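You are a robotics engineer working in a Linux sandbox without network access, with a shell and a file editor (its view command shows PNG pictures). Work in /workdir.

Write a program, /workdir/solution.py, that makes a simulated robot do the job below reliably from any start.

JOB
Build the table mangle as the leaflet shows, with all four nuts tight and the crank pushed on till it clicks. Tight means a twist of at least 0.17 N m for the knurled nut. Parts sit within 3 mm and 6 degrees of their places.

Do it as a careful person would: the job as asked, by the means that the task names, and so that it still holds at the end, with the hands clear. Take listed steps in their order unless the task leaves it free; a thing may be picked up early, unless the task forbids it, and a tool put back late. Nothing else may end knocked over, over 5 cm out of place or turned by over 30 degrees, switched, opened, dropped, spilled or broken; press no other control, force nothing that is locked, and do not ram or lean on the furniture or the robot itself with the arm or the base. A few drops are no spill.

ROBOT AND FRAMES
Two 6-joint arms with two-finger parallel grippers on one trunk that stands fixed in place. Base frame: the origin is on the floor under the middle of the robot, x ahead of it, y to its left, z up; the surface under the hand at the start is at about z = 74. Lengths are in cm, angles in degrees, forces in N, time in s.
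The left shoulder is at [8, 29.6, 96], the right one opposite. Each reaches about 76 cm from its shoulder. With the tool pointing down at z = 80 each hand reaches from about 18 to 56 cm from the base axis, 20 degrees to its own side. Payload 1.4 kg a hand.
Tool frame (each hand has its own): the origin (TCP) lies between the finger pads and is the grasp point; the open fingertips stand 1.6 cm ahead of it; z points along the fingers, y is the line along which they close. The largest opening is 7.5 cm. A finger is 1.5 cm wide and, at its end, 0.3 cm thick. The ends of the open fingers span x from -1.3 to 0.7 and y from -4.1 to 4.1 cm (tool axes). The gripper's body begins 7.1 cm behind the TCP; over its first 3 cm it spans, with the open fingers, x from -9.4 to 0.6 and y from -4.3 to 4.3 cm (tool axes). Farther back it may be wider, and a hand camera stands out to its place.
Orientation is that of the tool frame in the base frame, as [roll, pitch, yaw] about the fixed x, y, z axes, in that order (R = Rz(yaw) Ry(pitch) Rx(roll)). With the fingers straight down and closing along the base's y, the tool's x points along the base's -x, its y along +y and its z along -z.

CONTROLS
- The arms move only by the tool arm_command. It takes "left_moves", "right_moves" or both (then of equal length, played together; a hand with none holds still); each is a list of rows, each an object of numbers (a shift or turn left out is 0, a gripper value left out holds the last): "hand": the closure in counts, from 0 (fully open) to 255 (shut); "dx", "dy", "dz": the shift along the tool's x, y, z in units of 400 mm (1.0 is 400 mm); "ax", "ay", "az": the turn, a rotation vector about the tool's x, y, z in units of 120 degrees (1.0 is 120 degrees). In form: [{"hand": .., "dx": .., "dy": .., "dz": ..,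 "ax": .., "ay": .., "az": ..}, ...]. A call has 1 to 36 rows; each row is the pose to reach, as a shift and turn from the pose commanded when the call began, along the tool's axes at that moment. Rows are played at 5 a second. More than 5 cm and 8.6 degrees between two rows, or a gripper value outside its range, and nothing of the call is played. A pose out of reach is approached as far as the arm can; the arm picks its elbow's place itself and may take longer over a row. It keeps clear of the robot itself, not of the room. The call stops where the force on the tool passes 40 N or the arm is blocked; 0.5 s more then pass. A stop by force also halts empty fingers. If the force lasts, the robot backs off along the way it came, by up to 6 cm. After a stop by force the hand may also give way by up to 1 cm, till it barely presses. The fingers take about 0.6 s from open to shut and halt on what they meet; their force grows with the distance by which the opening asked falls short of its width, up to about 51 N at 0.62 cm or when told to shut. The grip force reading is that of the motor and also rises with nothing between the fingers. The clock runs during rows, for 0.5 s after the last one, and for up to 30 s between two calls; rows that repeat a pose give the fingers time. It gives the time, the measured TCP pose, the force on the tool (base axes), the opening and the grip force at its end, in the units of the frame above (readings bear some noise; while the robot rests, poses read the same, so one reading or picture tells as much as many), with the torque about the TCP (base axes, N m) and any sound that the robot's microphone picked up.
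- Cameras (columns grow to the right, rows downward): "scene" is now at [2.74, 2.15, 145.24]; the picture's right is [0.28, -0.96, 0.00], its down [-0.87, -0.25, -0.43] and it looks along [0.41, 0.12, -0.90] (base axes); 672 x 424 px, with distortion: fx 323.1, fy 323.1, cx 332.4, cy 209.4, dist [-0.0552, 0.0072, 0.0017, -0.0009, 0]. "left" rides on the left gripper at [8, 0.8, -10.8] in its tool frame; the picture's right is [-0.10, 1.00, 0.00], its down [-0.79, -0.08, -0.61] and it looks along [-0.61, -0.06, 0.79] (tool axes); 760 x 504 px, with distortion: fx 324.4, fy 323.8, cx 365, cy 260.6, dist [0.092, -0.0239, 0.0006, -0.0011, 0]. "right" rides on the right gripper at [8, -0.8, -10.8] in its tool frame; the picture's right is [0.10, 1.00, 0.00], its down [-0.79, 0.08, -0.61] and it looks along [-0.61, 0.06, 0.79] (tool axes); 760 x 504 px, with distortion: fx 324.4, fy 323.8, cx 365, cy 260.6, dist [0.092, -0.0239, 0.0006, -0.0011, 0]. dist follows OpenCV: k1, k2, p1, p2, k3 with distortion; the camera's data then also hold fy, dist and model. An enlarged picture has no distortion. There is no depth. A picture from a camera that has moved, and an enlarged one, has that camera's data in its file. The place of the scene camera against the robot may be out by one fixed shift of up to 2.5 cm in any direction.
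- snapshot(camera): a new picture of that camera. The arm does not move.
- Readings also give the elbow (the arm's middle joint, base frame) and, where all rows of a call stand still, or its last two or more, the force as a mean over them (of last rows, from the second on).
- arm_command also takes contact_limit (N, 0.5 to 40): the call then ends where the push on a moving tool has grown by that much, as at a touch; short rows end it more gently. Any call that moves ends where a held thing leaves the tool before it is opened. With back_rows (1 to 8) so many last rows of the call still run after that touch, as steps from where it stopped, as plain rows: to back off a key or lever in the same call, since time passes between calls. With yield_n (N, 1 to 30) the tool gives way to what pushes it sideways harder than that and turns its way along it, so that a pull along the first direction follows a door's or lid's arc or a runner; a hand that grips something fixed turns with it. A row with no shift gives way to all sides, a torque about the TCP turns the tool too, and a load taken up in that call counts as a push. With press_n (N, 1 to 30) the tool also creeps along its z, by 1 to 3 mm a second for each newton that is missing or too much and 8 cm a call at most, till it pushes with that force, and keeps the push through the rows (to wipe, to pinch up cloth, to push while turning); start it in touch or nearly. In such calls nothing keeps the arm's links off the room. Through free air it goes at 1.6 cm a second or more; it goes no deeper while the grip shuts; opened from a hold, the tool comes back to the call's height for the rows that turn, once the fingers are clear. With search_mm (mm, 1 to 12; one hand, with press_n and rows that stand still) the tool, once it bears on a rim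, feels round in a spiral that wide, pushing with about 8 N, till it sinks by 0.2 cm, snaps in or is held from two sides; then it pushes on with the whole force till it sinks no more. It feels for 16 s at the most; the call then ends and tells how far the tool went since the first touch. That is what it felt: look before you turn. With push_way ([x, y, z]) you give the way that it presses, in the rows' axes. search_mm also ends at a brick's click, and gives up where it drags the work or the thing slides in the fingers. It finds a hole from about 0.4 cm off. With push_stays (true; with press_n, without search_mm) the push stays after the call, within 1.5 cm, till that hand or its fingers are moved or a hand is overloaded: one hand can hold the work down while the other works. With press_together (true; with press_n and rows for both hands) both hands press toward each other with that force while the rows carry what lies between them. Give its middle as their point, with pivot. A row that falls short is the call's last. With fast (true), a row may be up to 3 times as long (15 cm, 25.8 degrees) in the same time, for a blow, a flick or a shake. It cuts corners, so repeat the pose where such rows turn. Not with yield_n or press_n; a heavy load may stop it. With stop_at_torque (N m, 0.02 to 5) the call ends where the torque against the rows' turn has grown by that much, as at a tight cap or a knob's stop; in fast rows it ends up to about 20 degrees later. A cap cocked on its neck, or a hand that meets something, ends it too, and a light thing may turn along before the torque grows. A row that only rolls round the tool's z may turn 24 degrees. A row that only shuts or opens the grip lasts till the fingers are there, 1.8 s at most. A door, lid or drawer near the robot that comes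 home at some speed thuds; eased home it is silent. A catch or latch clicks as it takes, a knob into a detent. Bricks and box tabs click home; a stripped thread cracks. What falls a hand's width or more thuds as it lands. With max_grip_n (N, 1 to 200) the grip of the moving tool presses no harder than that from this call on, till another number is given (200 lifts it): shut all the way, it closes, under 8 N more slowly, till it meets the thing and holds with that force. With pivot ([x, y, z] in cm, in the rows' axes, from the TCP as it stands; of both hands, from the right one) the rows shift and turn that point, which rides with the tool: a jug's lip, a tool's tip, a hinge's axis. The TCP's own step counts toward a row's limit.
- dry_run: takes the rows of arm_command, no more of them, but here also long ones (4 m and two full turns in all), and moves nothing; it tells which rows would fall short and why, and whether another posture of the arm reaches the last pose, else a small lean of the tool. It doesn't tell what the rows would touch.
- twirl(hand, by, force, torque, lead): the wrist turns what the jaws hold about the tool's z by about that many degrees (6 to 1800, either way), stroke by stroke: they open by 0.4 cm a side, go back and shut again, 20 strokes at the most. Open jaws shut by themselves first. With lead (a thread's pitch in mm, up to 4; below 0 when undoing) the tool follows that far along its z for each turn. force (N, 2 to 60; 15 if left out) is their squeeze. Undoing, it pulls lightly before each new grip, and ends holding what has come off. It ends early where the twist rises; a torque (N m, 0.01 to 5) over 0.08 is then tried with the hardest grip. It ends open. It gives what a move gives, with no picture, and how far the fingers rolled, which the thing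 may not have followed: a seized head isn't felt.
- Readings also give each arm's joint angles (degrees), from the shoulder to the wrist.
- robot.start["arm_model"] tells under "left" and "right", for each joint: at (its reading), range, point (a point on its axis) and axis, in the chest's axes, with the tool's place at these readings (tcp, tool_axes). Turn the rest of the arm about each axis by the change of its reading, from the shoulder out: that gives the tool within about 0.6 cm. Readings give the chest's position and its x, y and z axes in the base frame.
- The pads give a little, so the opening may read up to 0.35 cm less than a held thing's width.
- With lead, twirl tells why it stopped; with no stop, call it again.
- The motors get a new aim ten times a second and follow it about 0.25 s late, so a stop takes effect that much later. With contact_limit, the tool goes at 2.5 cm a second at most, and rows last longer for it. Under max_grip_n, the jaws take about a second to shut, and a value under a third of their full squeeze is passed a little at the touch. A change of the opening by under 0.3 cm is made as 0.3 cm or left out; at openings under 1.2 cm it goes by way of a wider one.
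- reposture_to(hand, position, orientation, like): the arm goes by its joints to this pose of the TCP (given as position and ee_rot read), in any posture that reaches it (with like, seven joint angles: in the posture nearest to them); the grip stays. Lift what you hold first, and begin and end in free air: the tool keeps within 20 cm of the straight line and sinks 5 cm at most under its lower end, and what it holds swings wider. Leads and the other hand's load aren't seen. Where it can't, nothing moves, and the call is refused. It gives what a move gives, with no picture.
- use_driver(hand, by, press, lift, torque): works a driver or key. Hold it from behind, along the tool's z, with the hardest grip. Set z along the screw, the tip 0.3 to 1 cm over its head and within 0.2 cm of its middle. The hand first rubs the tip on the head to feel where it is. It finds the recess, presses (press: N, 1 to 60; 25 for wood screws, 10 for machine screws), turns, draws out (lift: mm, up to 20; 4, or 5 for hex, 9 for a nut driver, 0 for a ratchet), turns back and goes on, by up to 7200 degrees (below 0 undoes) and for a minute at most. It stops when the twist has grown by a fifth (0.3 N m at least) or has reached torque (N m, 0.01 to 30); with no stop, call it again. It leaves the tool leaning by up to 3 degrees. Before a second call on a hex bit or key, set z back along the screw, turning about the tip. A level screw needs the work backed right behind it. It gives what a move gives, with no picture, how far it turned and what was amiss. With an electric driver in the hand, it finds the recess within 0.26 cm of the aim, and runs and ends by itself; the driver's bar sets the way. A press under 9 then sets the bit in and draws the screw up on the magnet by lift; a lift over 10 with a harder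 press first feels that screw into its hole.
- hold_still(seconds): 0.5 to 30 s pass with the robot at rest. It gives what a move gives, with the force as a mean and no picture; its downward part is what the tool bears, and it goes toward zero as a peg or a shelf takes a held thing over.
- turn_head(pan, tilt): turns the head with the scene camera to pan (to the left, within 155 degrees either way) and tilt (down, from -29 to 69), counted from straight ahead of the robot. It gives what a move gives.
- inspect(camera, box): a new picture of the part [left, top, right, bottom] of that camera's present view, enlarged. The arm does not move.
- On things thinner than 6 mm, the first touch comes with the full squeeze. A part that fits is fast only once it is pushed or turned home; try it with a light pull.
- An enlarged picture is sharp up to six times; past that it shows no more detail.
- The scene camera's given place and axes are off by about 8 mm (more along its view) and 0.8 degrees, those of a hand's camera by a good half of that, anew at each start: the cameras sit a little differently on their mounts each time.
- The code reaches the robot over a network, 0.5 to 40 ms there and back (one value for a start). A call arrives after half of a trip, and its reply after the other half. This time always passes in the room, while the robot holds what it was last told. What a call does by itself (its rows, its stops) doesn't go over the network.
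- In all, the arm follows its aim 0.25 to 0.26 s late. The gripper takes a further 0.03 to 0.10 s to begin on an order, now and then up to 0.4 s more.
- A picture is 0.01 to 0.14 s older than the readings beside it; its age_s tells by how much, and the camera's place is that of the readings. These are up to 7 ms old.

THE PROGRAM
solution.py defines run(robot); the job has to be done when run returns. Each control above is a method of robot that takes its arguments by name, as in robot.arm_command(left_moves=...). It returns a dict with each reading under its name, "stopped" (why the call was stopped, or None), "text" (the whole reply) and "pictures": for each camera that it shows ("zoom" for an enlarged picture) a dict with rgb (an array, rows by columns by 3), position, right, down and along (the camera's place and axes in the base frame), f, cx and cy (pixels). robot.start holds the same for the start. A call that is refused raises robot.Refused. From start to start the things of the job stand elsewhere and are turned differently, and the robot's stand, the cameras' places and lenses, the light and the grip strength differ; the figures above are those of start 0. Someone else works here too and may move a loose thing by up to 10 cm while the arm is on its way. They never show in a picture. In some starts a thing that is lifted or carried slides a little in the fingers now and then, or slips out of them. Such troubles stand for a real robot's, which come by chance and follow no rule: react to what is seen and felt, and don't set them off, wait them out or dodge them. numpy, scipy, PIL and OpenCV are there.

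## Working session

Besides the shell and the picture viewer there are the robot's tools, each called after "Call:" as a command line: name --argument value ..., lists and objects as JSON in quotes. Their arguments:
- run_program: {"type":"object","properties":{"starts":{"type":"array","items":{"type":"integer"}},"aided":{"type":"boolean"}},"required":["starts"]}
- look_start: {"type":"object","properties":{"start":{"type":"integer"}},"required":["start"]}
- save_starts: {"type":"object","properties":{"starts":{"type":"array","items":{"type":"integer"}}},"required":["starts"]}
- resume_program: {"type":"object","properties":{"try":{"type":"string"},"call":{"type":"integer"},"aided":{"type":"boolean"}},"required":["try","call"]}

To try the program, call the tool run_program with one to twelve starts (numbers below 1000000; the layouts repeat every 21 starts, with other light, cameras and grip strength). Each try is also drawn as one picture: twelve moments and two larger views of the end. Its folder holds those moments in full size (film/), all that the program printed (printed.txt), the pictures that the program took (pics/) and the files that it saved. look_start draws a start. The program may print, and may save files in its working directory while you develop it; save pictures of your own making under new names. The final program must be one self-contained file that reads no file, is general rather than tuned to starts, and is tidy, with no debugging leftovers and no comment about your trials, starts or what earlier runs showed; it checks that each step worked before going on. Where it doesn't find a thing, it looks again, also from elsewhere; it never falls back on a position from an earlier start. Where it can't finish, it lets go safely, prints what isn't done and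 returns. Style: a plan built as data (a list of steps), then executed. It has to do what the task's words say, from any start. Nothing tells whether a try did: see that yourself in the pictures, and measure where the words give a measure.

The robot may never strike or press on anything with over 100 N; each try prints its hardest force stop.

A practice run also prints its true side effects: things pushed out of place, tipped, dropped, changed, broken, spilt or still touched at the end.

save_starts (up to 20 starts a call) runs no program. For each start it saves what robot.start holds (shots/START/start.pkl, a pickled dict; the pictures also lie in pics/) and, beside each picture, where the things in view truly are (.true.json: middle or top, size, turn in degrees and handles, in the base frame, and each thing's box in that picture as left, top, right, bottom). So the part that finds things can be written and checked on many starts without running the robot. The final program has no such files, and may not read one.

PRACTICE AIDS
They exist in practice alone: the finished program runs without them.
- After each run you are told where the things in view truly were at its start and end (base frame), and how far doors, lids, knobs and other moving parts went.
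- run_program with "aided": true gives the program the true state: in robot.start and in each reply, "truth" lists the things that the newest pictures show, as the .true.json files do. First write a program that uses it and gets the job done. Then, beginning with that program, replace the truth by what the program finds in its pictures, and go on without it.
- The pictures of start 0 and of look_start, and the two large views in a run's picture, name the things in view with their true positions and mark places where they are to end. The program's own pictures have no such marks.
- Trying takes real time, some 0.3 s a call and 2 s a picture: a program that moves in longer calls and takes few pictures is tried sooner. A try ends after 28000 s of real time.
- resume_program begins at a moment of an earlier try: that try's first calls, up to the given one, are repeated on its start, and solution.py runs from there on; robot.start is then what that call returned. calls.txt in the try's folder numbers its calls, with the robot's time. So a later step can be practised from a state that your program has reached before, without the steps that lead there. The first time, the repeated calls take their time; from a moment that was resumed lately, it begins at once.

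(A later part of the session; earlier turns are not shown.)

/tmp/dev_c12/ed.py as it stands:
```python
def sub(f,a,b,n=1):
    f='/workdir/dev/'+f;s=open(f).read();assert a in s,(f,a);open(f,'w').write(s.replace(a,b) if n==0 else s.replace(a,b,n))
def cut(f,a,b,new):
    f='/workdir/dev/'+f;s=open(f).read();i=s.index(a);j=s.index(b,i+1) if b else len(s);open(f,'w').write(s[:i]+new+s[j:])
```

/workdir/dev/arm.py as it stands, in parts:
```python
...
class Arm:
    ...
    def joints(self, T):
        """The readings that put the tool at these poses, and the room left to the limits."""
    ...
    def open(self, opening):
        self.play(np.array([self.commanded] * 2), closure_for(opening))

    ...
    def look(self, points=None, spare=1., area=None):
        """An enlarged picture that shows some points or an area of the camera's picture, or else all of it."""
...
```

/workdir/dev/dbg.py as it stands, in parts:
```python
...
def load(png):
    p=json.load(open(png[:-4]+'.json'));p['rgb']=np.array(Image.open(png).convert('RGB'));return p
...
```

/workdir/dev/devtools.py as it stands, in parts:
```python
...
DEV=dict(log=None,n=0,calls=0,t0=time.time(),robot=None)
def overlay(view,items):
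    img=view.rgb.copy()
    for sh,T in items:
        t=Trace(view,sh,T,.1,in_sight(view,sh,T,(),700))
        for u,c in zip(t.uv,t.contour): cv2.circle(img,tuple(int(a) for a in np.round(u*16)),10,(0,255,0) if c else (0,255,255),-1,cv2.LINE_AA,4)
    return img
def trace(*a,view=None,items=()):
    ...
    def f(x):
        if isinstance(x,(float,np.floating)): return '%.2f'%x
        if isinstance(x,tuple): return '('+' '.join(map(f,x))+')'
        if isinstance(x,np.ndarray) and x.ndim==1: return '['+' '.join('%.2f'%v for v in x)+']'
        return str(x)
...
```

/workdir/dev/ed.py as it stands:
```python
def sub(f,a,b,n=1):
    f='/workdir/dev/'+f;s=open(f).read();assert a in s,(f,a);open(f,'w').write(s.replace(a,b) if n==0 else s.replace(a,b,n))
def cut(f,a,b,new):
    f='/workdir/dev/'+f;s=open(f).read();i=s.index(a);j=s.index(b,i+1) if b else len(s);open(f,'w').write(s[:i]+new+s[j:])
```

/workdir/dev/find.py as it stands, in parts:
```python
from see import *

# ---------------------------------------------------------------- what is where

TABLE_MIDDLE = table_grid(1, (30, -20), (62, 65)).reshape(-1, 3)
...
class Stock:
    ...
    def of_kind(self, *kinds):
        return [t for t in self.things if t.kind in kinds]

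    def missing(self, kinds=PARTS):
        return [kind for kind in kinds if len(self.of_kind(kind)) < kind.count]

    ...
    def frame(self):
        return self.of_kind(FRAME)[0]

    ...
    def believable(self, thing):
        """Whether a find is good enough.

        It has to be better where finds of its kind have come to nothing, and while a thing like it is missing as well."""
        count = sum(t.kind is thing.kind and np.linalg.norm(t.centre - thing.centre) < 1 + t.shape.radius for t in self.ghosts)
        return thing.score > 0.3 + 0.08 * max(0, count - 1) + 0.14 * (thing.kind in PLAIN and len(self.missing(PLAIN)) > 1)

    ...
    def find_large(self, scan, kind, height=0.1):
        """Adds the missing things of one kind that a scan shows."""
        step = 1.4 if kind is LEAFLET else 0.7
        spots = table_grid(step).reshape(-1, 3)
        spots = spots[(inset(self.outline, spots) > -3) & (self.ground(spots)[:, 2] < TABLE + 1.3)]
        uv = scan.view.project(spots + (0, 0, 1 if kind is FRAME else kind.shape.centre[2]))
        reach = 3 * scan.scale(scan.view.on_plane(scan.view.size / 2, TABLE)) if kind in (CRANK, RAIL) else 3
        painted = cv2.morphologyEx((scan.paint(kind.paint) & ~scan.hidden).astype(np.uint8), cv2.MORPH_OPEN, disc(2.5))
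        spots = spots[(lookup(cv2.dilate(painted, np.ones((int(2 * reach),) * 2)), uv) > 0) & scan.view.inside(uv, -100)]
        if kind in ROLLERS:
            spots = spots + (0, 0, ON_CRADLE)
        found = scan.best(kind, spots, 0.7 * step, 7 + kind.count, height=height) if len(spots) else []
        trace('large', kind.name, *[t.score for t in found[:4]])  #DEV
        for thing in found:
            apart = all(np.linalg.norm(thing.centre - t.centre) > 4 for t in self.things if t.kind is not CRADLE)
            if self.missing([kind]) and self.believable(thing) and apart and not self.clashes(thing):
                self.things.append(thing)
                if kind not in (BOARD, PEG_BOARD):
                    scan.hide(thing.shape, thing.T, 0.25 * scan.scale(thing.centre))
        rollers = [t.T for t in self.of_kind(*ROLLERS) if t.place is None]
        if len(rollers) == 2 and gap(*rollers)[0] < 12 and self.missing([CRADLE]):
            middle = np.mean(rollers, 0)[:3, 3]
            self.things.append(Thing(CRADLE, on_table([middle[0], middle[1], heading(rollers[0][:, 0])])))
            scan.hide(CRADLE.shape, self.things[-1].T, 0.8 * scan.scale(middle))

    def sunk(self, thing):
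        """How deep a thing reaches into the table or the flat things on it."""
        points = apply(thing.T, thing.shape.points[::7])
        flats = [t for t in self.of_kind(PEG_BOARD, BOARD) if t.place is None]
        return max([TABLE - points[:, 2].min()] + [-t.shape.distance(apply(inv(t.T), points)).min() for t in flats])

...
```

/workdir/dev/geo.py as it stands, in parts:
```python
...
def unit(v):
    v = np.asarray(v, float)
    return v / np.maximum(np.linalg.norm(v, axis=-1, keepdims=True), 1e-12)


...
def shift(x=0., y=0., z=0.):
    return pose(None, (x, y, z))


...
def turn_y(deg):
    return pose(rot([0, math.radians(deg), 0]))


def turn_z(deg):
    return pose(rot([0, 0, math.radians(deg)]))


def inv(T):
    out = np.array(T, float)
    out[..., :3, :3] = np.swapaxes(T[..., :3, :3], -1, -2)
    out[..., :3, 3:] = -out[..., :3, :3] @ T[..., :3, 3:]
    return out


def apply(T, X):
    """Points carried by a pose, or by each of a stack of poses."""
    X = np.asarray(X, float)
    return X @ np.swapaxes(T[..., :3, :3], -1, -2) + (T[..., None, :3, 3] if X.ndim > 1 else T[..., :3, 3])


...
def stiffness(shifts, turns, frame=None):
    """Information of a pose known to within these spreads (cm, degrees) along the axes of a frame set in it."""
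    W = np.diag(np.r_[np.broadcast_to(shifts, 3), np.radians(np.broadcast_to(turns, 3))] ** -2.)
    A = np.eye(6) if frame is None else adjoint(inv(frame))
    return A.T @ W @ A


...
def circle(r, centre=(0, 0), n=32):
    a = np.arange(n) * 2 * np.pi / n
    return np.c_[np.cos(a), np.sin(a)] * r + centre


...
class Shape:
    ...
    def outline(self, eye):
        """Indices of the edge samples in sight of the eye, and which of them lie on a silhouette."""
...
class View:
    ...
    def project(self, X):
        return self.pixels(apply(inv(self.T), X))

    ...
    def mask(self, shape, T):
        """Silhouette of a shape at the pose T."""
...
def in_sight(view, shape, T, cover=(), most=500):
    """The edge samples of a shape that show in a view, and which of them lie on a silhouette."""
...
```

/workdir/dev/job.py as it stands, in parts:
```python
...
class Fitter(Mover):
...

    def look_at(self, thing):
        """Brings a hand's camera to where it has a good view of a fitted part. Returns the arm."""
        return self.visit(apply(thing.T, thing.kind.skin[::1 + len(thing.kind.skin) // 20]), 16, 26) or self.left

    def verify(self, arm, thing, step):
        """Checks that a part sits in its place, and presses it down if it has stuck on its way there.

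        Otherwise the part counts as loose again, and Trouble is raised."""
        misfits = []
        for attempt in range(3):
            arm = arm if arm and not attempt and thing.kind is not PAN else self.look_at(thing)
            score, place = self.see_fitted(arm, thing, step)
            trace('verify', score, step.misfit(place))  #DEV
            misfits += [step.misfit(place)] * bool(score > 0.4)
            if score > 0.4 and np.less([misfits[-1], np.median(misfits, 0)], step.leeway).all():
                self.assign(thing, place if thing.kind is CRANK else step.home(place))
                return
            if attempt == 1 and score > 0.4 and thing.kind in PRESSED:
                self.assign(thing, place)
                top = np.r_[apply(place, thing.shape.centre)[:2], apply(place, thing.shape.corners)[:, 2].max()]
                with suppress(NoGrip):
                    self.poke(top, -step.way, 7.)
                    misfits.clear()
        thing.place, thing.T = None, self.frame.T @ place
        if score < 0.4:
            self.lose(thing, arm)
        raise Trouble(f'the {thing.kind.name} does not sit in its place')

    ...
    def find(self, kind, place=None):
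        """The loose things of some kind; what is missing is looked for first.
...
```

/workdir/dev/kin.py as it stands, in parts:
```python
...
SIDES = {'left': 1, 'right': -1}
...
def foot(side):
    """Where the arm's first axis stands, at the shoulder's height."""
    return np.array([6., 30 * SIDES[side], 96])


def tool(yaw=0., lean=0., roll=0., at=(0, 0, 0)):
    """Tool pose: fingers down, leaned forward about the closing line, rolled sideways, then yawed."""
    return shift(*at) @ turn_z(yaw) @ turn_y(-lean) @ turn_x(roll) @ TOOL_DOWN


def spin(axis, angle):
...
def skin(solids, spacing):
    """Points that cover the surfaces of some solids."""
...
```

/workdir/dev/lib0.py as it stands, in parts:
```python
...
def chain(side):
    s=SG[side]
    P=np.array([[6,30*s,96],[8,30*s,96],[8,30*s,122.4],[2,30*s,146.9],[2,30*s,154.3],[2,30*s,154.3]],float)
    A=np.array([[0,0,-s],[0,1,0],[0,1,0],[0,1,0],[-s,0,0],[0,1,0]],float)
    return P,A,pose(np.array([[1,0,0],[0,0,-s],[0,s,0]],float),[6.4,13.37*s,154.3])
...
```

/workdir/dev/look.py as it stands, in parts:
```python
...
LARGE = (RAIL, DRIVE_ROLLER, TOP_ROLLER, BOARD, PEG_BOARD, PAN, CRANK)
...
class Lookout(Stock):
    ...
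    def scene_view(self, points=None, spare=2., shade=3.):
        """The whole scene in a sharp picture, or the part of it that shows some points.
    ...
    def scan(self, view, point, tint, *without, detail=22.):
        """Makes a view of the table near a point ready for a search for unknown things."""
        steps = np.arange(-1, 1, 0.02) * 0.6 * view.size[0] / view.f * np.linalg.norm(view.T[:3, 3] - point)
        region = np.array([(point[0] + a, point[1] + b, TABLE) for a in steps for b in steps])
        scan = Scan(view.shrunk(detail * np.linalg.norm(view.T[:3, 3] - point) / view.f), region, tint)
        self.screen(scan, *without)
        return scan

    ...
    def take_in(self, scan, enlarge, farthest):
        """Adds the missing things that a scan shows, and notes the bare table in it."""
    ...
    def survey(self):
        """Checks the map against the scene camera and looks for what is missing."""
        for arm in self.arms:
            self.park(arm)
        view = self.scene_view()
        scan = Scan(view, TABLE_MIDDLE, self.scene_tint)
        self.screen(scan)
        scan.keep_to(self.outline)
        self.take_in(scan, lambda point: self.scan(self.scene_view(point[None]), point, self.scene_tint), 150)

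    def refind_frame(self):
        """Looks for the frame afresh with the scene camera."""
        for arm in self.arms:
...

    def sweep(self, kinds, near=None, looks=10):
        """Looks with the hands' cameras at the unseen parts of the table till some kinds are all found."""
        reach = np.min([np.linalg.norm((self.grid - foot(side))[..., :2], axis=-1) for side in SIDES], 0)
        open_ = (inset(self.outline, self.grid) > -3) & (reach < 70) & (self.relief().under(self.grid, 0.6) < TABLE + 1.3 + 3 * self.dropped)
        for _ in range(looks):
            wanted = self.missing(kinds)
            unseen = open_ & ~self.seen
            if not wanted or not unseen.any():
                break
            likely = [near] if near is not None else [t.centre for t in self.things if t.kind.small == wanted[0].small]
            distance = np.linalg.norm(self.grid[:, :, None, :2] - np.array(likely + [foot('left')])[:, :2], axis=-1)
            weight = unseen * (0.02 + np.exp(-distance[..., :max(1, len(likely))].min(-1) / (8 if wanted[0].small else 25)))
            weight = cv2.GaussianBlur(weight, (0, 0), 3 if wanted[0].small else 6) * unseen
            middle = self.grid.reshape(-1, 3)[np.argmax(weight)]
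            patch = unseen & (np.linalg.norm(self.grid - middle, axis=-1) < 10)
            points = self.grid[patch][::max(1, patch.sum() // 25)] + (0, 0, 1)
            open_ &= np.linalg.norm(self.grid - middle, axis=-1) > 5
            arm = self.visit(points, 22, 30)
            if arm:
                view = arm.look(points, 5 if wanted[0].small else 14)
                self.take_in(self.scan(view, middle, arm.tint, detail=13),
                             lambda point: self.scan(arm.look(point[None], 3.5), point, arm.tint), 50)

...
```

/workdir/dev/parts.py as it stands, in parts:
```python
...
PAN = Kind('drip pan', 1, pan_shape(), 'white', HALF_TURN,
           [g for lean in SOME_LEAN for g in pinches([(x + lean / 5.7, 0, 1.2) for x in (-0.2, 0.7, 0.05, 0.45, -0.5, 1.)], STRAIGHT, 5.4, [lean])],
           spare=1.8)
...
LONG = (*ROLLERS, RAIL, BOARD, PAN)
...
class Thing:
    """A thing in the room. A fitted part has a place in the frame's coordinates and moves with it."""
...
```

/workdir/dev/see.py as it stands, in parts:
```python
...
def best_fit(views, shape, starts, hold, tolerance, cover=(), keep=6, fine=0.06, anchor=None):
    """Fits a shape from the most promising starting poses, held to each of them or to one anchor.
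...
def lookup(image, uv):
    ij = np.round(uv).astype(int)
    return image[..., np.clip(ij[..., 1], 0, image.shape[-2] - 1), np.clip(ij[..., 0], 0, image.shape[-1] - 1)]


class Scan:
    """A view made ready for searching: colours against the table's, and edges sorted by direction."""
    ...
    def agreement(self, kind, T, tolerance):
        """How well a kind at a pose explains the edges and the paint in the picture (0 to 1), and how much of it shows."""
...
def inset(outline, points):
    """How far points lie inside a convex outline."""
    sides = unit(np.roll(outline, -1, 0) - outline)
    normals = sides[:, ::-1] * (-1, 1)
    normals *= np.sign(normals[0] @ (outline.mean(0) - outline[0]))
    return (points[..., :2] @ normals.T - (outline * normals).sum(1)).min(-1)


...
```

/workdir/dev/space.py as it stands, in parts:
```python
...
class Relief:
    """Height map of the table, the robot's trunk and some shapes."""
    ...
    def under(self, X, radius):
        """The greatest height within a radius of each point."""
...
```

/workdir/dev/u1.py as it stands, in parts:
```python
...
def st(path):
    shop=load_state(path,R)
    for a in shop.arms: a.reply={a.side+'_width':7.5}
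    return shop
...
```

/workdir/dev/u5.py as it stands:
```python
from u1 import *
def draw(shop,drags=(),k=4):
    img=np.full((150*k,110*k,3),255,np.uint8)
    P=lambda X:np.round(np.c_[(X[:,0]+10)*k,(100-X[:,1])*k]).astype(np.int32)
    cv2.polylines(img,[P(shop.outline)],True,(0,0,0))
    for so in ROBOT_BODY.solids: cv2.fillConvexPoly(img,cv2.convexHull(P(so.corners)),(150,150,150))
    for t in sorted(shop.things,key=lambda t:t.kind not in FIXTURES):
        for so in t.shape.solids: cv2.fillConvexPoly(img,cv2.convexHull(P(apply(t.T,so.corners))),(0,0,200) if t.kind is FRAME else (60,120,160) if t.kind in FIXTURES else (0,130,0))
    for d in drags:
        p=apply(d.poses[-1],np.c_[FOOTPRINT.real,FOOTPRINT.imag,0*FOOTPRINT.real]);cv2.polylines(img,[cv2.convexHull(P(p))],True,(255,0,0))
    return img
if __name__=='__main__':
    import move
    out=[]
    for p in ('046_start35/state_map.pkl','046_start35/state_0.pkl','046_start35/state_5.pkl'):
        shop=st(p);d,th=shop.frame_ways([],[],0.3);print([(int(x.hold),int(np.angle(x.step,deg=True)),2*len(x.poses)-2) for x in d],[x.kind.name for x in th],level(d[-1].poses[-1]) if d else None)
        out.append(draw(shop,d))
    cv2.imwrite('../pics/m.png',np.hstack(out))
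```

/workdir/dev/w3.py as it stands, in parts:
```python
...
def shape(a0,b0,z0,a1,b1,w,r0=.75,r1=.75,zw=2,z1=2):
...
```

View /workdir/pics/m.png

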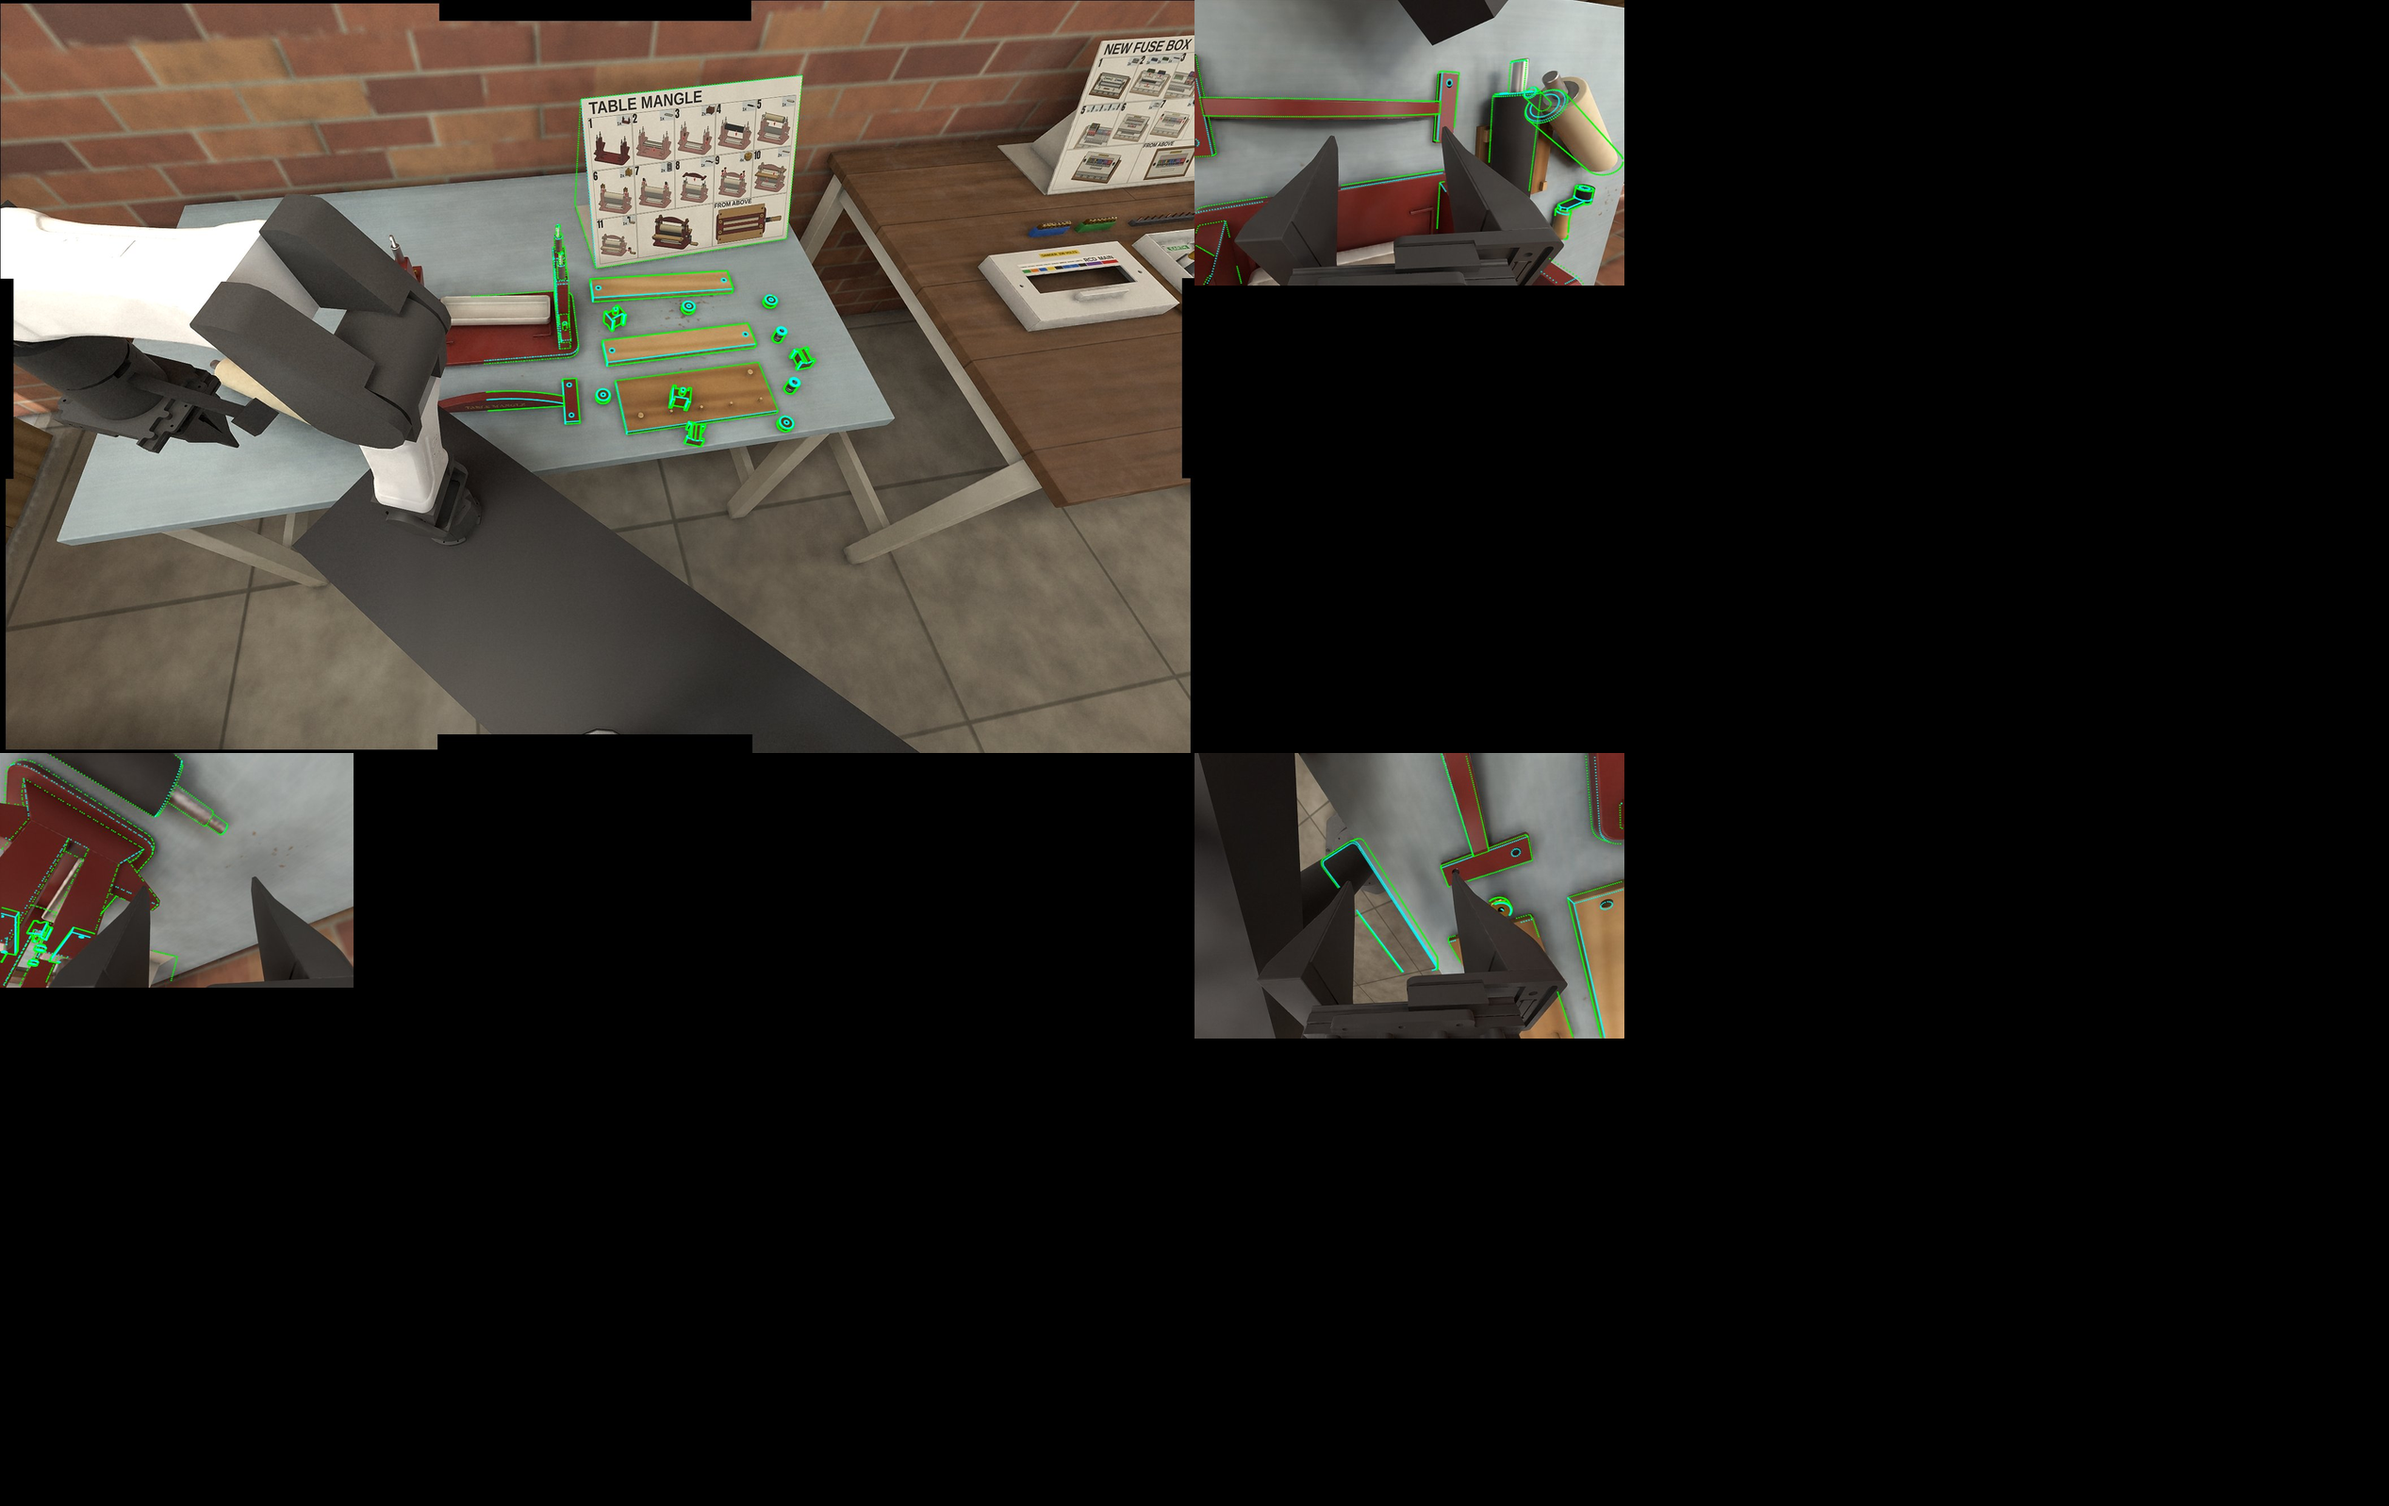

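```bash
cd /workdir/dev && export PYTHONPATH=.:$PYTHONPATH && python3 - <<'E'
from ed import *
sub('find.py','''    def sunk(self, thing):
''','''    def landings(self, kind, spot, n=12000):
        """Poses in which a large part that has fallen near some spot may have come to rest on the other things."""
        rng, relief = np.random.default_rng(0), Relief([(t.shape, t.T) for t in self.things], False)
        points = kind.skin[::1 + len(kind.skin) // 150] - kind.shape.centre
        centres = np.c_[rng.normal(spot[:2], 5, (n, 2)), np.zeros(n)]
        yaws, rests = spin(2, rng.uniform(0, 2 * np.pi, n)), np.array(kind.rests)[rng.integers(len(kind.rests), size=n), :3, :3]
        T, tilts = np.tile(shift(z=np.inf), (n, 1, 1)), np.zeros((n, 2))
        for change in [(0, 0)] + [size * way for size in (0.3, 0.25, 0.2, 0.1, 0.05, 0.025) for way in circle(1, n=4)]:
            R = yaws @ spin(1, tilts[:, 0] + change[0]) @ spin(0, tilts[:, 1] + change[1]) @ rests
            X = points @ R.transpose(0, 2, 1) + centres[:, None]
            height = (relief.under(X, 0.1) - X[..., 2]).max(1)
            lower = height < T[:, 2, 3]
            T[lower, :3] = np.concatenate([R, np.c_[centres[:, :2], height][..., None]], -1)[lower]
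            tilts[lower] += change
        return T

    def find_fallen(self, scan, kind, spot):
        """Adds a large part that a scan shows lying on or against other things near some spot."""
        T, view = self.landings(kind, spot), scan.view
        paint = np.where(scan.hidden, 0.55, scan.paint(kind.paint))
        share = lookup(paint, view.project(apply(T, kind.skin[::1 + len(kind.skin) // 100]))).mean(1)
        starts = [T[k] for k in np.argsort(-share)[:500] if share[k] > 0.45]
        if starts:
            cover = [(t.shape, t.T, 0.05) for t in self.assembly]
            score, T, _ = best_fit([view], kind.shape, starts, stiffness(0.7, 4.), 0.45, cover, 12, 0.1)
            thing, shown = Thing(kind, T, score - 0.12), len(in_sight(view, kind.shape, T, cover, 9999)[0]) / len(kind.shape.outline(apply(inv(T), scan.eye))[0])
            trace('fallen', kind.name, score, shown, scan.agreement(kind, T, 0.1), thing.centre, view=view, items=[(kind.shape, T)])  #DEV
            if shown > 0.3 and self.believable(thing) and all(np.linalg.norm(thing.centre - t.centre) > 2 for t in self.of_kind(kind, *LONG)):
                self.things.append(thing)

    def sunk(self, thing):
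''')
sub('look.py','''        self.take_in(scan, lambda point: self.scan(self.scene_view(point[None]), point, self.scene_tint), 150)
''','''        self.take_in(scan, lambda point: self.scan(self.scene_view(point[None]), point, self.scene_tint), 150)
        for kind in self.missing(LARGE) if self.last_place is not None else []:
            self.find_fallen(Scan(view, TABLE_MIDDLE, self.scene_tint), kind, self.last_place)
''')
E
grep -n "def shift" -A4 geo.py; grep -n "def circle" -A4 geo.py;  grep -n "def in_sight" -A14 geo.py see.py | cut -c1-170; cat t_map.py | head -30; sed -n '186,199p' ../runs/053_start80/calls.txt | tr '\n' ';'; ls ../runs/053_start80/pics | sed -n '75,110p' | tr '\n' ' '; grep -h ' large ' ../runs/053_start80/log.txt | tail -42 | awk '{printf "%s:%s ", $1, $5}'
```

```text
31:def shift(x=0., y=0., z=0.):
32-    return pose(None, (x, y, z))
33-
34-
35-def turn_x(deg):
144:def circle(r, centre=(0, 0), n=32):
145-    a = np.arange(n) * 2 * np.pi / n
146-    return np.c_[np.cos(a), np.sin(a)] * r + centre
147-
148-
geo.py:347:def in_sight(view, shape, T, cover=(), most=500):
geo.py-348-    """The edge samples of a shape that show in a view, and which of them lie on a silhouette."""
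geo.py-349-    M = inv(view.T) @ T
geo.py-350-    index, contour = shape.outline(inv(M)[:3, 3])
geo.py-351-    Y = apply(M, shape.points[index])
geo.py-352-    uv = view.pixels(Y)
geo.py-353-    step = view.pixels(Y + 0.05 * shape.tangents[index] @ M[:3, :3].T) - uv
geo.py-354-    k = np.nonzero((Y[:, 2] > 2) & view.inside(uv) & (np.linalg.norm(step, axis=1) * Y[:, 2] > 0.01 * view.f))[0]
geo.py-355-    k = k[::1 + len(k) // (4 * most)]
geo.py-356-    for other, U, grow in list(cover) + [c for c in view.cover if c[0] is not shape]:
geo.py-357-        k = k[~other.blocks(apply(inv(U) @ T, shape.points[index[k]]), apply(inv(U), view.T[:3, 3]), grow)]
geo.py-358-    if len(k) > most:
geo.py-359-        k = k[np.linspace(0, len(k) - 1, most).astype(int)]
geo.py-360-    return index[k], contour[k]
geo.py-361-
from u5 import *
import glob,json,sys
def pic(f): return dict(json.load(open(f[:-3]+'json')),rgb=cv2.imread(f)[...,::-1].copy())
class Fake:
    def __init__(s,run):
        d='../runs/'+run+'/pics/';s.z=iter(sorted(glob.glob(d+'0??_zoom.png')));s.sc=sorted(glob.glob(d+'0??_scene.png'));s.start={'pictures':{'scene':pic(s.sc[0])}}
    def snapshot(s,camera): return {'pictures':{'scene':pic(s.sc[1])}}
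    def inspect(s,camera,box): return {'pictures':{'zoom':pic(next(s.z))}}
    def turn_head(s,**k): pass
out=[]
for run in sys.argv[1:]:
    shop=st(run+'/state_map.pkl');old=shop.outline;shop.robot=Fake(run);shop.scene_fix=np.eye(4);shop.sightings=[]
    for a in shop.arms:
        sw=115*SIDES[a.side];a.errors=ERROR_MEAN*ERROR_SIGNS[a.side];a.measured=a.commanded=chain(a.side,a.joints(tool(sw,8,0,foot(a.side)+apply(turn_z(sw),(21,0,5))))[0])[0]
    shop.map_table();print(run,np.round(cv2.minAreaRect(shop.outline.astype(np.float32))[1]),np.round(cv2.minAreaRect(old.astype(np.float32))[1]),[(t.kind.name[:6],round(float(t.score),2)) for t in shop.things],flush=True)
    out.append(cv2.resize(draw(shop),None,fx=.6,fy=.6,interpolation=cv2.INTER_AREA))
cv2.imwrite('../pics/m_%s.png'%sys.argv[1],np.hstack(out))
186 391.8 s arm_command;187 397.3 s arm_command;188 398.3 s hold_still;189 398.3 s snapshot;190 398.3 s inspect;191 398.3 s inspect;192 398.3 s inspect;193 398.3 s inspect;194 398.4 s inspect;195 398.4 s inspect;196 398.4 s inspect;197 398.4 s inspect;198 398.4 s inspect;199 410.5 s arm_command;113_zoom.json 113_zoom.png 114_zoom.json 114_zoom.png 115_zoom.json 115_zoom.png 116_zoom.json 116_zoom.png 117_zoom.json 117_zoom.png 118_zoom.json 118_zoom.png 119_zoom.json 119_zoom.png 121_zoom.json 121_zoom.png 122_zoom.json 122_zoom.png 123_zoom.json 123_zoom.png 125_zoom.json 125_zoom.png 126_zoom.json 126_zoom.png 127_zoom.json 127_zoom.png 128_zoom.json 128_zoom.png 130_zoom.json 130_zoom.png 131_zoom.json 131_zoom.png 132_zoom.json 132_zoom.png 136_zoom.json 136_zoom.png c17:0.52 c17:0.27 c98:0.00 c98:0.00 c98:0.00 c112: c112:0.17 c112:0.07 c116:0.03 c116:0.02 c116:0.69 c119:0.44 c119:0.11 c122:0.64 c122:0.10 c125:0.02 c128: c132:0.07 c135:0.43 c198:0.05 c201:0.20 c204:0.16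 c207:0.01 c211:0.38 c232:0.07 c236:0.27 c239:0.33 c258:0.00 c262:0.00 c269:0.62 c304:0.05 c308:0.18 c313:0.34 c331:0.07 c335:0.60 c348:0.00 c353:0.63 c367:0.05 c372:0.35 c386:0.00 c391:0.05 c398:0.43 
```

```bash
cd /workdir/dev && export PYTHONPATH=.:$PYTHONPATH && python3 - <<'E'
from ed import *
sub('find.py',"spots = spots[(inset(self.outline, spots) > -3) &","spots = spots[(inset(self.outline, spots) > (-1 if kind is PAN else -3)) &")
E
cat > t_fall.py <<'E'
from u5 import *
import glob,json,sys,find,time
def pic(f): return dict(json.load(open(f[:-3]+'json')),rgb=cv2.imread(f)[...,::-1].copy())
class Fake:
    def __init__(s,run,c): s.d='../runs/'+run+'/pics/';s.c=c
    def snapshot(s,camera): return {'pictures':{'scene':pic(s.d+'%03d_scene.png'%s.c)}}
    def inspect(s,camera,box): s.c+=1;return {'pictures':{'zoom':pic(s.d+'%03d_zoom.png'%s.c)}}
out=[]
def tr(*a,view=None,items=()):
    print(*a)
    if view is not None:
        u=view.project(items[0][1][:3,3]).astype(int);out.append(overlay(view,items)[max(0,u[1]-150):,max(0,u[0]-200):][:300,:400,::-1])
find.trace=tr
for run,state,c,kind,off in eval(sys.argv[1]):
    shop=st(run+'/state_%s.pkl'%state);shop.robot=Fake(run,c)
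    for a in shop.arms:
        sw=115*SIDES[a.side];a.measured=a.commanded=chain(a.side,a.joints(tool(sw,8,0,foot(a.side)+apply(turn_z(sw),(21,0,5))))[0])[0]
    th=sorted(shop.of_kind(kind),key=lambda t:t.place is None)[0];shop.things.remove(th);view=shop.scene_view();t=time.time()
    shop.find_fallen(Scan(view,TABLE_MIDDLE,shop.scene_tint),kind,shop.frame.centre+off);print('  ',shop.missing()==[],th.centre,round(time.time()-t))
out+=[0*out[0]]*(-len(out)%4);cv2.imwrite('../pics/m.png',np.vstack([np.hstack(out[i:i+4]) for i in range(0,len(out),4)]))
E
ls ../runs/053_start{84,67,102,66}/pics/*scene.png | sed 's|.*start||; s|/pics/|:|; s|_scene.png||' | tr '\n' ' '
```

```text
102:000 102:008 102:107 102:1465 66:000 66:009 66:113 66:1423 66:582 66:612 66:638 67:000 67:008 67:111 67:1299 67:499 67:684 84:000 84:008 84:126 84:1576 84:357 
```

```bash
cd /workdir/dev && export PYTHONPATH=.:$PYTHONPATH && rm -f ../pics/m.png; python3 t_fall.py "[('053_start80',0,189,PAN,(-4,3,0)),('053_start102',21,1465,BOARD,(-4,3,0)),('053_start102',21,1465,RAIL,(2,3,0)),('053_start67',6,499,TOP_ROLLER,(3,-3,0)),('053_start66',21,1423,BOARD,(3,0,0)),('053_start67',6,499,RAIL,(3,0,0)),('053_start67',6,499,CRANK,(3,0,0)),('053_start84','map',126,PAN,(3,0,0)),('053_start84','map',126,DRIVE_ROLLER,(3,-5,0))]"
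```

```text
Traceback (most recent call last):
  File "/workdir/dev/t_fall.py", line 18, in <module>
    th=sorted(shop.of_kind(kind),key=lambda t:t.place is None)[0];shop.things.remove(th);view=shop.scene_view();t=time.time()
                                                                                              ~~~~~~~~~~~~~~~^^
  File "/workdir/dev/look.py", line 55, in scene_view
    self.scene = self.robot.snapshot(camera='scene')['pictures']['scene']
                 ~~~~~~~~~~~~~~~~~~~^^^^^^^^^^^^^^^^
  File "/workdir/dev/t_fall.py", line 6, in snapshot
    def snapshot(s,camera): return {'pictures':{'scene':pic(s.d+'%03d_scene.png'%s.c)}}
                                                        ~~~^^^^^^^^^^^^^^^^^^^^^^^^^^
  File "/workdir/dev/t_fall.py", line 3, in pic
    def pic(f): return dict(json.load(open(f[:-3]+'json')),rgb=cv2.imread(f)[...,::-1].copy())
                                      ~~~~^^^^^^^^^^^^^^^
FileNotFoundError: [Errno 2] No such file or directory: '../runs/053_start80/pics/189_scene.json'
```

View /workdir/pics/m.png

```text
The path /workdir/pics/m.png does not exist. Please provide a valid path.
```

```bash
cd /workdir/dev && export PYTHONPATH=.:$PYTHONPATH && ls ../runs/053_start80/pics/*scene.png | sed 's|.*/||' | tr '\n' ' '; c=$(ls ../runs/053_start80/pics/*scene.png | sed 's|.*/||; s|_.*||' | sed -n 4p); python3 t_fall.py "[('053_start80',0,$c,PAN,(-4,3,0)),('053_start102',21,1465,BOARD,(-4,3,0)),('053_start102',21,1465,RAIL,(2,3,0)),('053_start67',6,499,TOP_ROLLER,(3,-3,0)),('053_start66',21,1423,BOARD,(3,0,0)),('053_start67',6,499,RAIL,(3,0,0)),('053_start67',6,499,CRANK,(3,0,0)),('053_start84','map',126,PAN,(3,0,0)),('053_start84','map',126,DRIVE_ROLLER,(3,-5,0))]"
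```

```text
000_scene.png 010_scene.png 109_scene.png 222_scene.png 258_scene.png 285_scene.png 334_scene.png 362_scene.png 379_scene.png 398_scene.png 417_scene.png fallen drip pan 0.6862400287709114 0.6056860321384425 (np.float64(0.7977845625116602), np.float64(0.98)) [38.32 53.08 77.33]
   True [-8.44 74.47 75.  ] 8
fallen feed board 0.793765861585645 1.0 (np.float64(0.7937658615875904), np.float64(1.0)) [29.81 15.07 85.93]
   True [44.5  11.03 83.06] 8
fallen top rail 0.47158795587482727 1.0 (np.float64(0.4374260483895674), np.float64(1.0)) [34.9  13.58 99.52]
   True [37.87 13.18 95.3 ] 7
fallen top roller 0.7625122714326591 0.6925465838509317 (np.float64(0.6313803928041843), np.float64(1.0)) [41.94 20.82 87.81]
   True [42.43 21.17 87.1 ] 8
fallen feed board 0.8407006372421713 1.0 (np.float64(0.8407006372442318), np.float64(1.0)) [35.13 29.27 84.4 ]
   False [49.7  31.55 82.99] 6
fallen top rail 0.1997958699036149 0.9696969696969697 (np.float64(0.1380681146684093), np.float64(1.0)) [35.21 24.19 95.21]
   False [35.  61.  75.9] 5
fallen crank 0.16835313751067718 0.9904761904761905 (np.float64(0.08052317310099132), np.float64(1.0)) [40.   23.   89.97]
   False [65.12 61.01 75.3 ] 4
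fallen drip pan 0.13773417636199026 0.8607594936708861 (np.float64(0.3043862497054061), np.float64(0.8607594936708861)) [68.66 12.13 82.56]
   False [40.13 64.38 75.  ] 4
   False [45.23 40.67 77.37] 4
```

View /workdir/pics/m.png

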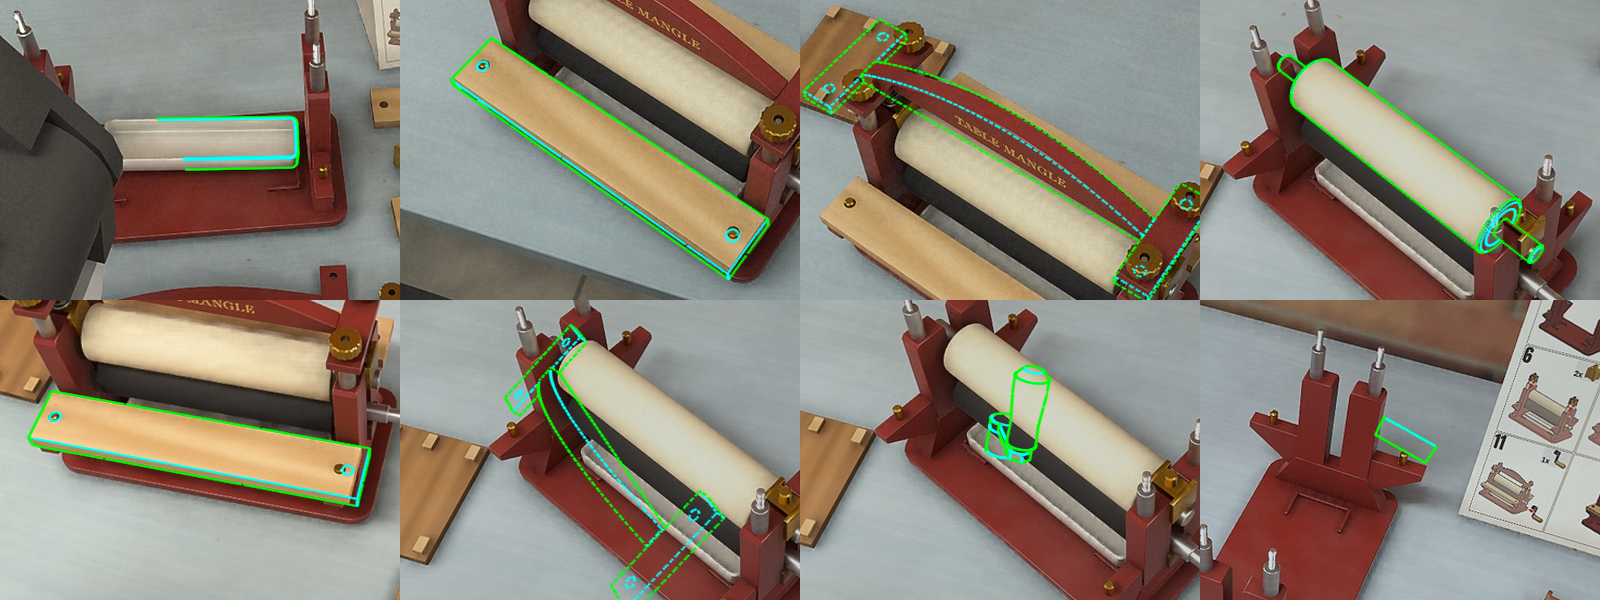

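```bash
cd /workdir/dev && export PYTHONPATH=.:$PYTHONPATH && python3 - <<'E'
from ed import *
cut('find.py','    def find_fallen(self','    def sunk(self','''    def find_fallen(self, scan, kind, spot):
        """The large part that a scan shows lying on or against other things near some spot, or None."""
        T, view, others = self.landings(kind, spot), scan.view, self.of_kind(kind)
        paint = reduce(np.minimum, [1 - 0.7 * (view.mask(t.shape, t.T) > 0) for t in others], np.where(scan.hidden, 0.55, scan.paint(kind.paint)))
        share = lookup(paint, view.project(apply(T, kind.skin[::1 + len(kind.skin) // 100]))).mean(1)
        starts, cover = [T[k] for k in np.argsort(-share)[:500] if share[k] > 0.45], [(t.shape, t.T, 0.05) for t in self.assembly]
        if not starts:
            return None
        score, T, _ = best_fit([view], kind.shape, starts, stiffness(0.7, 4.), 0.45, cover, 12, 0.1)
        shown = len(in_sight(view, kind.shape, T, cover, 9999)[0]) / len(kind.shape.outline(apply(inv(T), scan.eye))[0])
        thing = Thing(kind, T, score * min(1., 2 * shown) - 0.1)
        trace('fallen', kind.name, score, shown, thing.centre, view=view, items=[(kind.shape, T)])  #DEV
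        return thing if self.believable(thing) and all(np.linalg.norm(thing.centre - t.centre) > 4 for t in others) else None

''')
sub('find.py','from see import *\n','from see import *\nfrom functools import lru_cache, reduce\n')
sub('look.py','''            self.find_fallen(Scan(view, TABLE_MIDDLE, self.scene_tint), kind, self.last_place)
''','''            thing = self.find_fallen(Scan(view, TABLE_MIDDLE, self.scene_tint), kind, self.last_place)
            if thing:
                self.things.append(thing)
                ray = unit(thing.centre - scan.eye)
                starts = [shift(*ray * length) @ thing.T @ turn_y(a) for length in np.arange(-2, 4.1, 0.5) for a in (-6, -3, 0, 3, 6)]
                thing.T = best_fit([view, self.look_at(thing).look()], thing.shape, starts, stiffness(1., 5.), 0.4, self.cover(thing), 6, 0.1)[1]
                trace('fallen at', thing.centre)  #DEV
''')
s=open('job.py').read()
a=s.index('    def look_at(self, thing):');b=s.index('    def verify(self')
blk=s[a:b];open('job.py','w').write(s[:a]+s[b:])
sub('look.py','    def sweep(self, kinds',blk.replace('a fitted part','a thing')+'    def sweep(self, kinds')
E
python3 t_fall.py "[('053_start80',0,222,PAN,(-4,3,0)),('053_start102',21,1465,BOARD,(4,0,0)),('053_start66',21,1423,BOARD,(3,0,0))]"; cd ..; grep -E 'TROUBLE|REPLY| (dragged|frame grip|way) ' runs/053_start64/log.txt | head -36 | sed -E 's/REPLY arm_command \{[^}]*\} t: [0-9.]+ \| //; s/hand out of reach, approached as far as the arm can//' | cut -c1-130; grep -E 'swing|TROUBLE|float' runs/053_start{64,66,67,102}/log.txt | awk -F: '{split($2,a," "); if (substr(a[1],2)+0>1380) print substr($1,15,3), $2}' | cut -c1-60 | tr '\n' ';'
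```

```text
fallen drip pan 0.6862400287709114 0.6056860321384425 [38.32 53.08 77.33]
   False [-8.44 74.47 75.  ] 8
fallen feed board 0.7595671311782024 0.5456389452332657 [46.5  13.69 84.65]
   False [44.5  11.03 83.06] 6
   False [49.7  31.55 82.99] 5
c107 way [(6, 165, 22), (2, 180, 12)] ['top rail', 'wooden bearing', 'spring']
c127 way [(6, 165, 22), (2, 180, 12)] ['top rail', 'wooden bearing']
c146 way [(6, 165, 22), (2, 180, 12)] ['top rail']
c164 way [(6, 165, 22), (2, 180, 12)] []
c174 frame grip left 28 1.60 [-0.04 0.02 -0.10 -0.24 0.11 0.06] [-6.10 4.10 2.30]
c193 dragged [1.21 1.33 3.23]
c193 way [(2, 180, 14), (4, -165, 2)] []
c202 frame grip left 42 1.60 [-0.02 0.05 0.09 0.03 -0.02 -0.06] [-1.60 -1.10 -0.40]
c210 left : row 17 (row 17: the arm would meet the robot's body; short by 0.3 cm and 1.0 degrees)
c214 left : row 1 (row 1: the arm would meet the robot's body; short by 0.9 cm and 0.0 degrees)
c214 TROUBLE the left arm was stopped: it would meet the robot itself
c215 left : row 1 (row 1: the arm would meet the robot's body; short by 1.0 cm and 0.0 degrees)
c215 TROUBLE the left arm was stopped: it would meet the robot itself
c216 left : row 1 (row 1: the arm would meet the robot's body; short by 1.1 cm and 0.0 degrees)
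c216 TROUBLE the left arm was stopped: it would meet the robot itself
c217 left : row 1 (row 1: the arm would meet the robot's body; short by 1.0 cm and 0.0 degrees)
c217 TROUBLE the left arm was stopped: it would meet the robot itself
c218 left : row 1 (row 1: the arm would meet the robot's body; short by 0.9 cm and 0.0 degrees)
c218 TROUBLE the left arm was stopped: it would meet the robot itself
c219 way [(5, -149, 2)] []
c228 frame grip right 24 3.15 [-0.01 0.06 -0.11 -0.19 0.11 -0.15] [2.80 -1.60 1.40]
c237 dragged [0.97 -0.17 -0.48]
c237 way [] []
c790 stopped in row 8 (left hand): the torque grew by the amount asked; the commanded pose is now the measured one
c868 TROUBLE the nut is not to be made out on its stud
c920 stopped in row 11 (left hand): the torque grew by the amount asked; the commanded pose is now the measured one
c1111 stopped in row 9 (left hand): the torque grew by the amount asked; the commanded pose is now the measured one
c1121 stopped in row 5 (left hand): the torque grew by the amount asked; the commanded pose is now the measured one
c1230 stopped in row 15 (left hand): the torque grew by the amount asked; the commanded pose is now the measured one
c1241 stopped in row 16 (left hand): the torque grew by the amount asked; the commanded pose is now the measured one
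c1341 TROUBLE no grip is to be had on the feed board
c1422 TROUBLE no grip is to be had on the crank
c1593 heard: snap
c1754 TROUBLE a part does not stay where it is pushed
64/ c1422 TROUBLE no grip is to be had on the crank;64/ c1610 float 0.64 [-0.34 0.02 8.21] #541;64/ c1610 float 0.70 [-0.30 0.01 13.16] #542;64/ c1634 float 0.64 [-0.05 0.01 8.21] #546;64/ c1634 float 0.75 [-0.02 -0.00 13.15] #547;64/ c1639 swing 7.45;64/ c1664 swing -6.25;64/ c1689 swing -4.72;64/ c1715 swing -6.56;64/ c1737 swing 9.91;64/ c1754 TROUBLE a part does not stay where it is pushed;64/ c1762 swing -4.08;64/ c1786 swing -5.05;64/ c1806 swing 3.63;66/ c1523 float 0.69 [-0.35 0.01 8.21] #499;66/ c1523 float 0.81 [-0.25 0.00 13.16] #500;66/ c1547 float 0.76 [0.25 0.00 8.21] #504;66/ c1547 float 0.83 [0.32 -0.00 13.16] #505;66/ c1566 float 0.73 [0.11 -0.00 8.21] #509;66/ c1566 float 0.78 [0.18 -0.00 13.17] #510;66/ c1586 float 0.81 [-0.12 -0.01 8.20] #514;66/ c1586 float 0.85 [-0.09 0.00 13.15] #515;66/ c1594 swing 13.99;66/ c1619 swing 0.85;67/ c1414 float 0.69 [-0.37 0.00 8.17] #476;67/ c1414 float 0.00 [-0.45 -0.00 13.15] #477;67/ c1414 TROUBLE the end of the top roller is not to be mad;67/ c1419 float 0.69 [-0.39 -0.00 8.20] #480;67/ c1419 float 0.70 [-0.29 -0.00 13.14] #481;67/ c1442 float 0.67 [-0.13 -0.00 8.21] #485;67/ c1442 float 0.70 [-0.09 0.00 13.15] #486;67/ c1448 swing 9.52;67/ c1472 swing 0.49;102 c1392 TROUBLE no grip is to be had on the crank;102 c1582 TROUBLE the crank does not go in;102 c1706 TROUBLE the crank lies badly in the fingers;102 c1830 float 0.69 [-0.32 0.02 8.21] #645;102 c1830 float 0.73 [-0.28 -0.01 13.14] #646;102 c1852 float 0.69 [-0.14 0.02 8.21] #650;102 c1852 float 0.81 [-0.11 -0.02 13.14] #651;102 c1857 swing -14.26;102 c1882 swing -0.83;
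```

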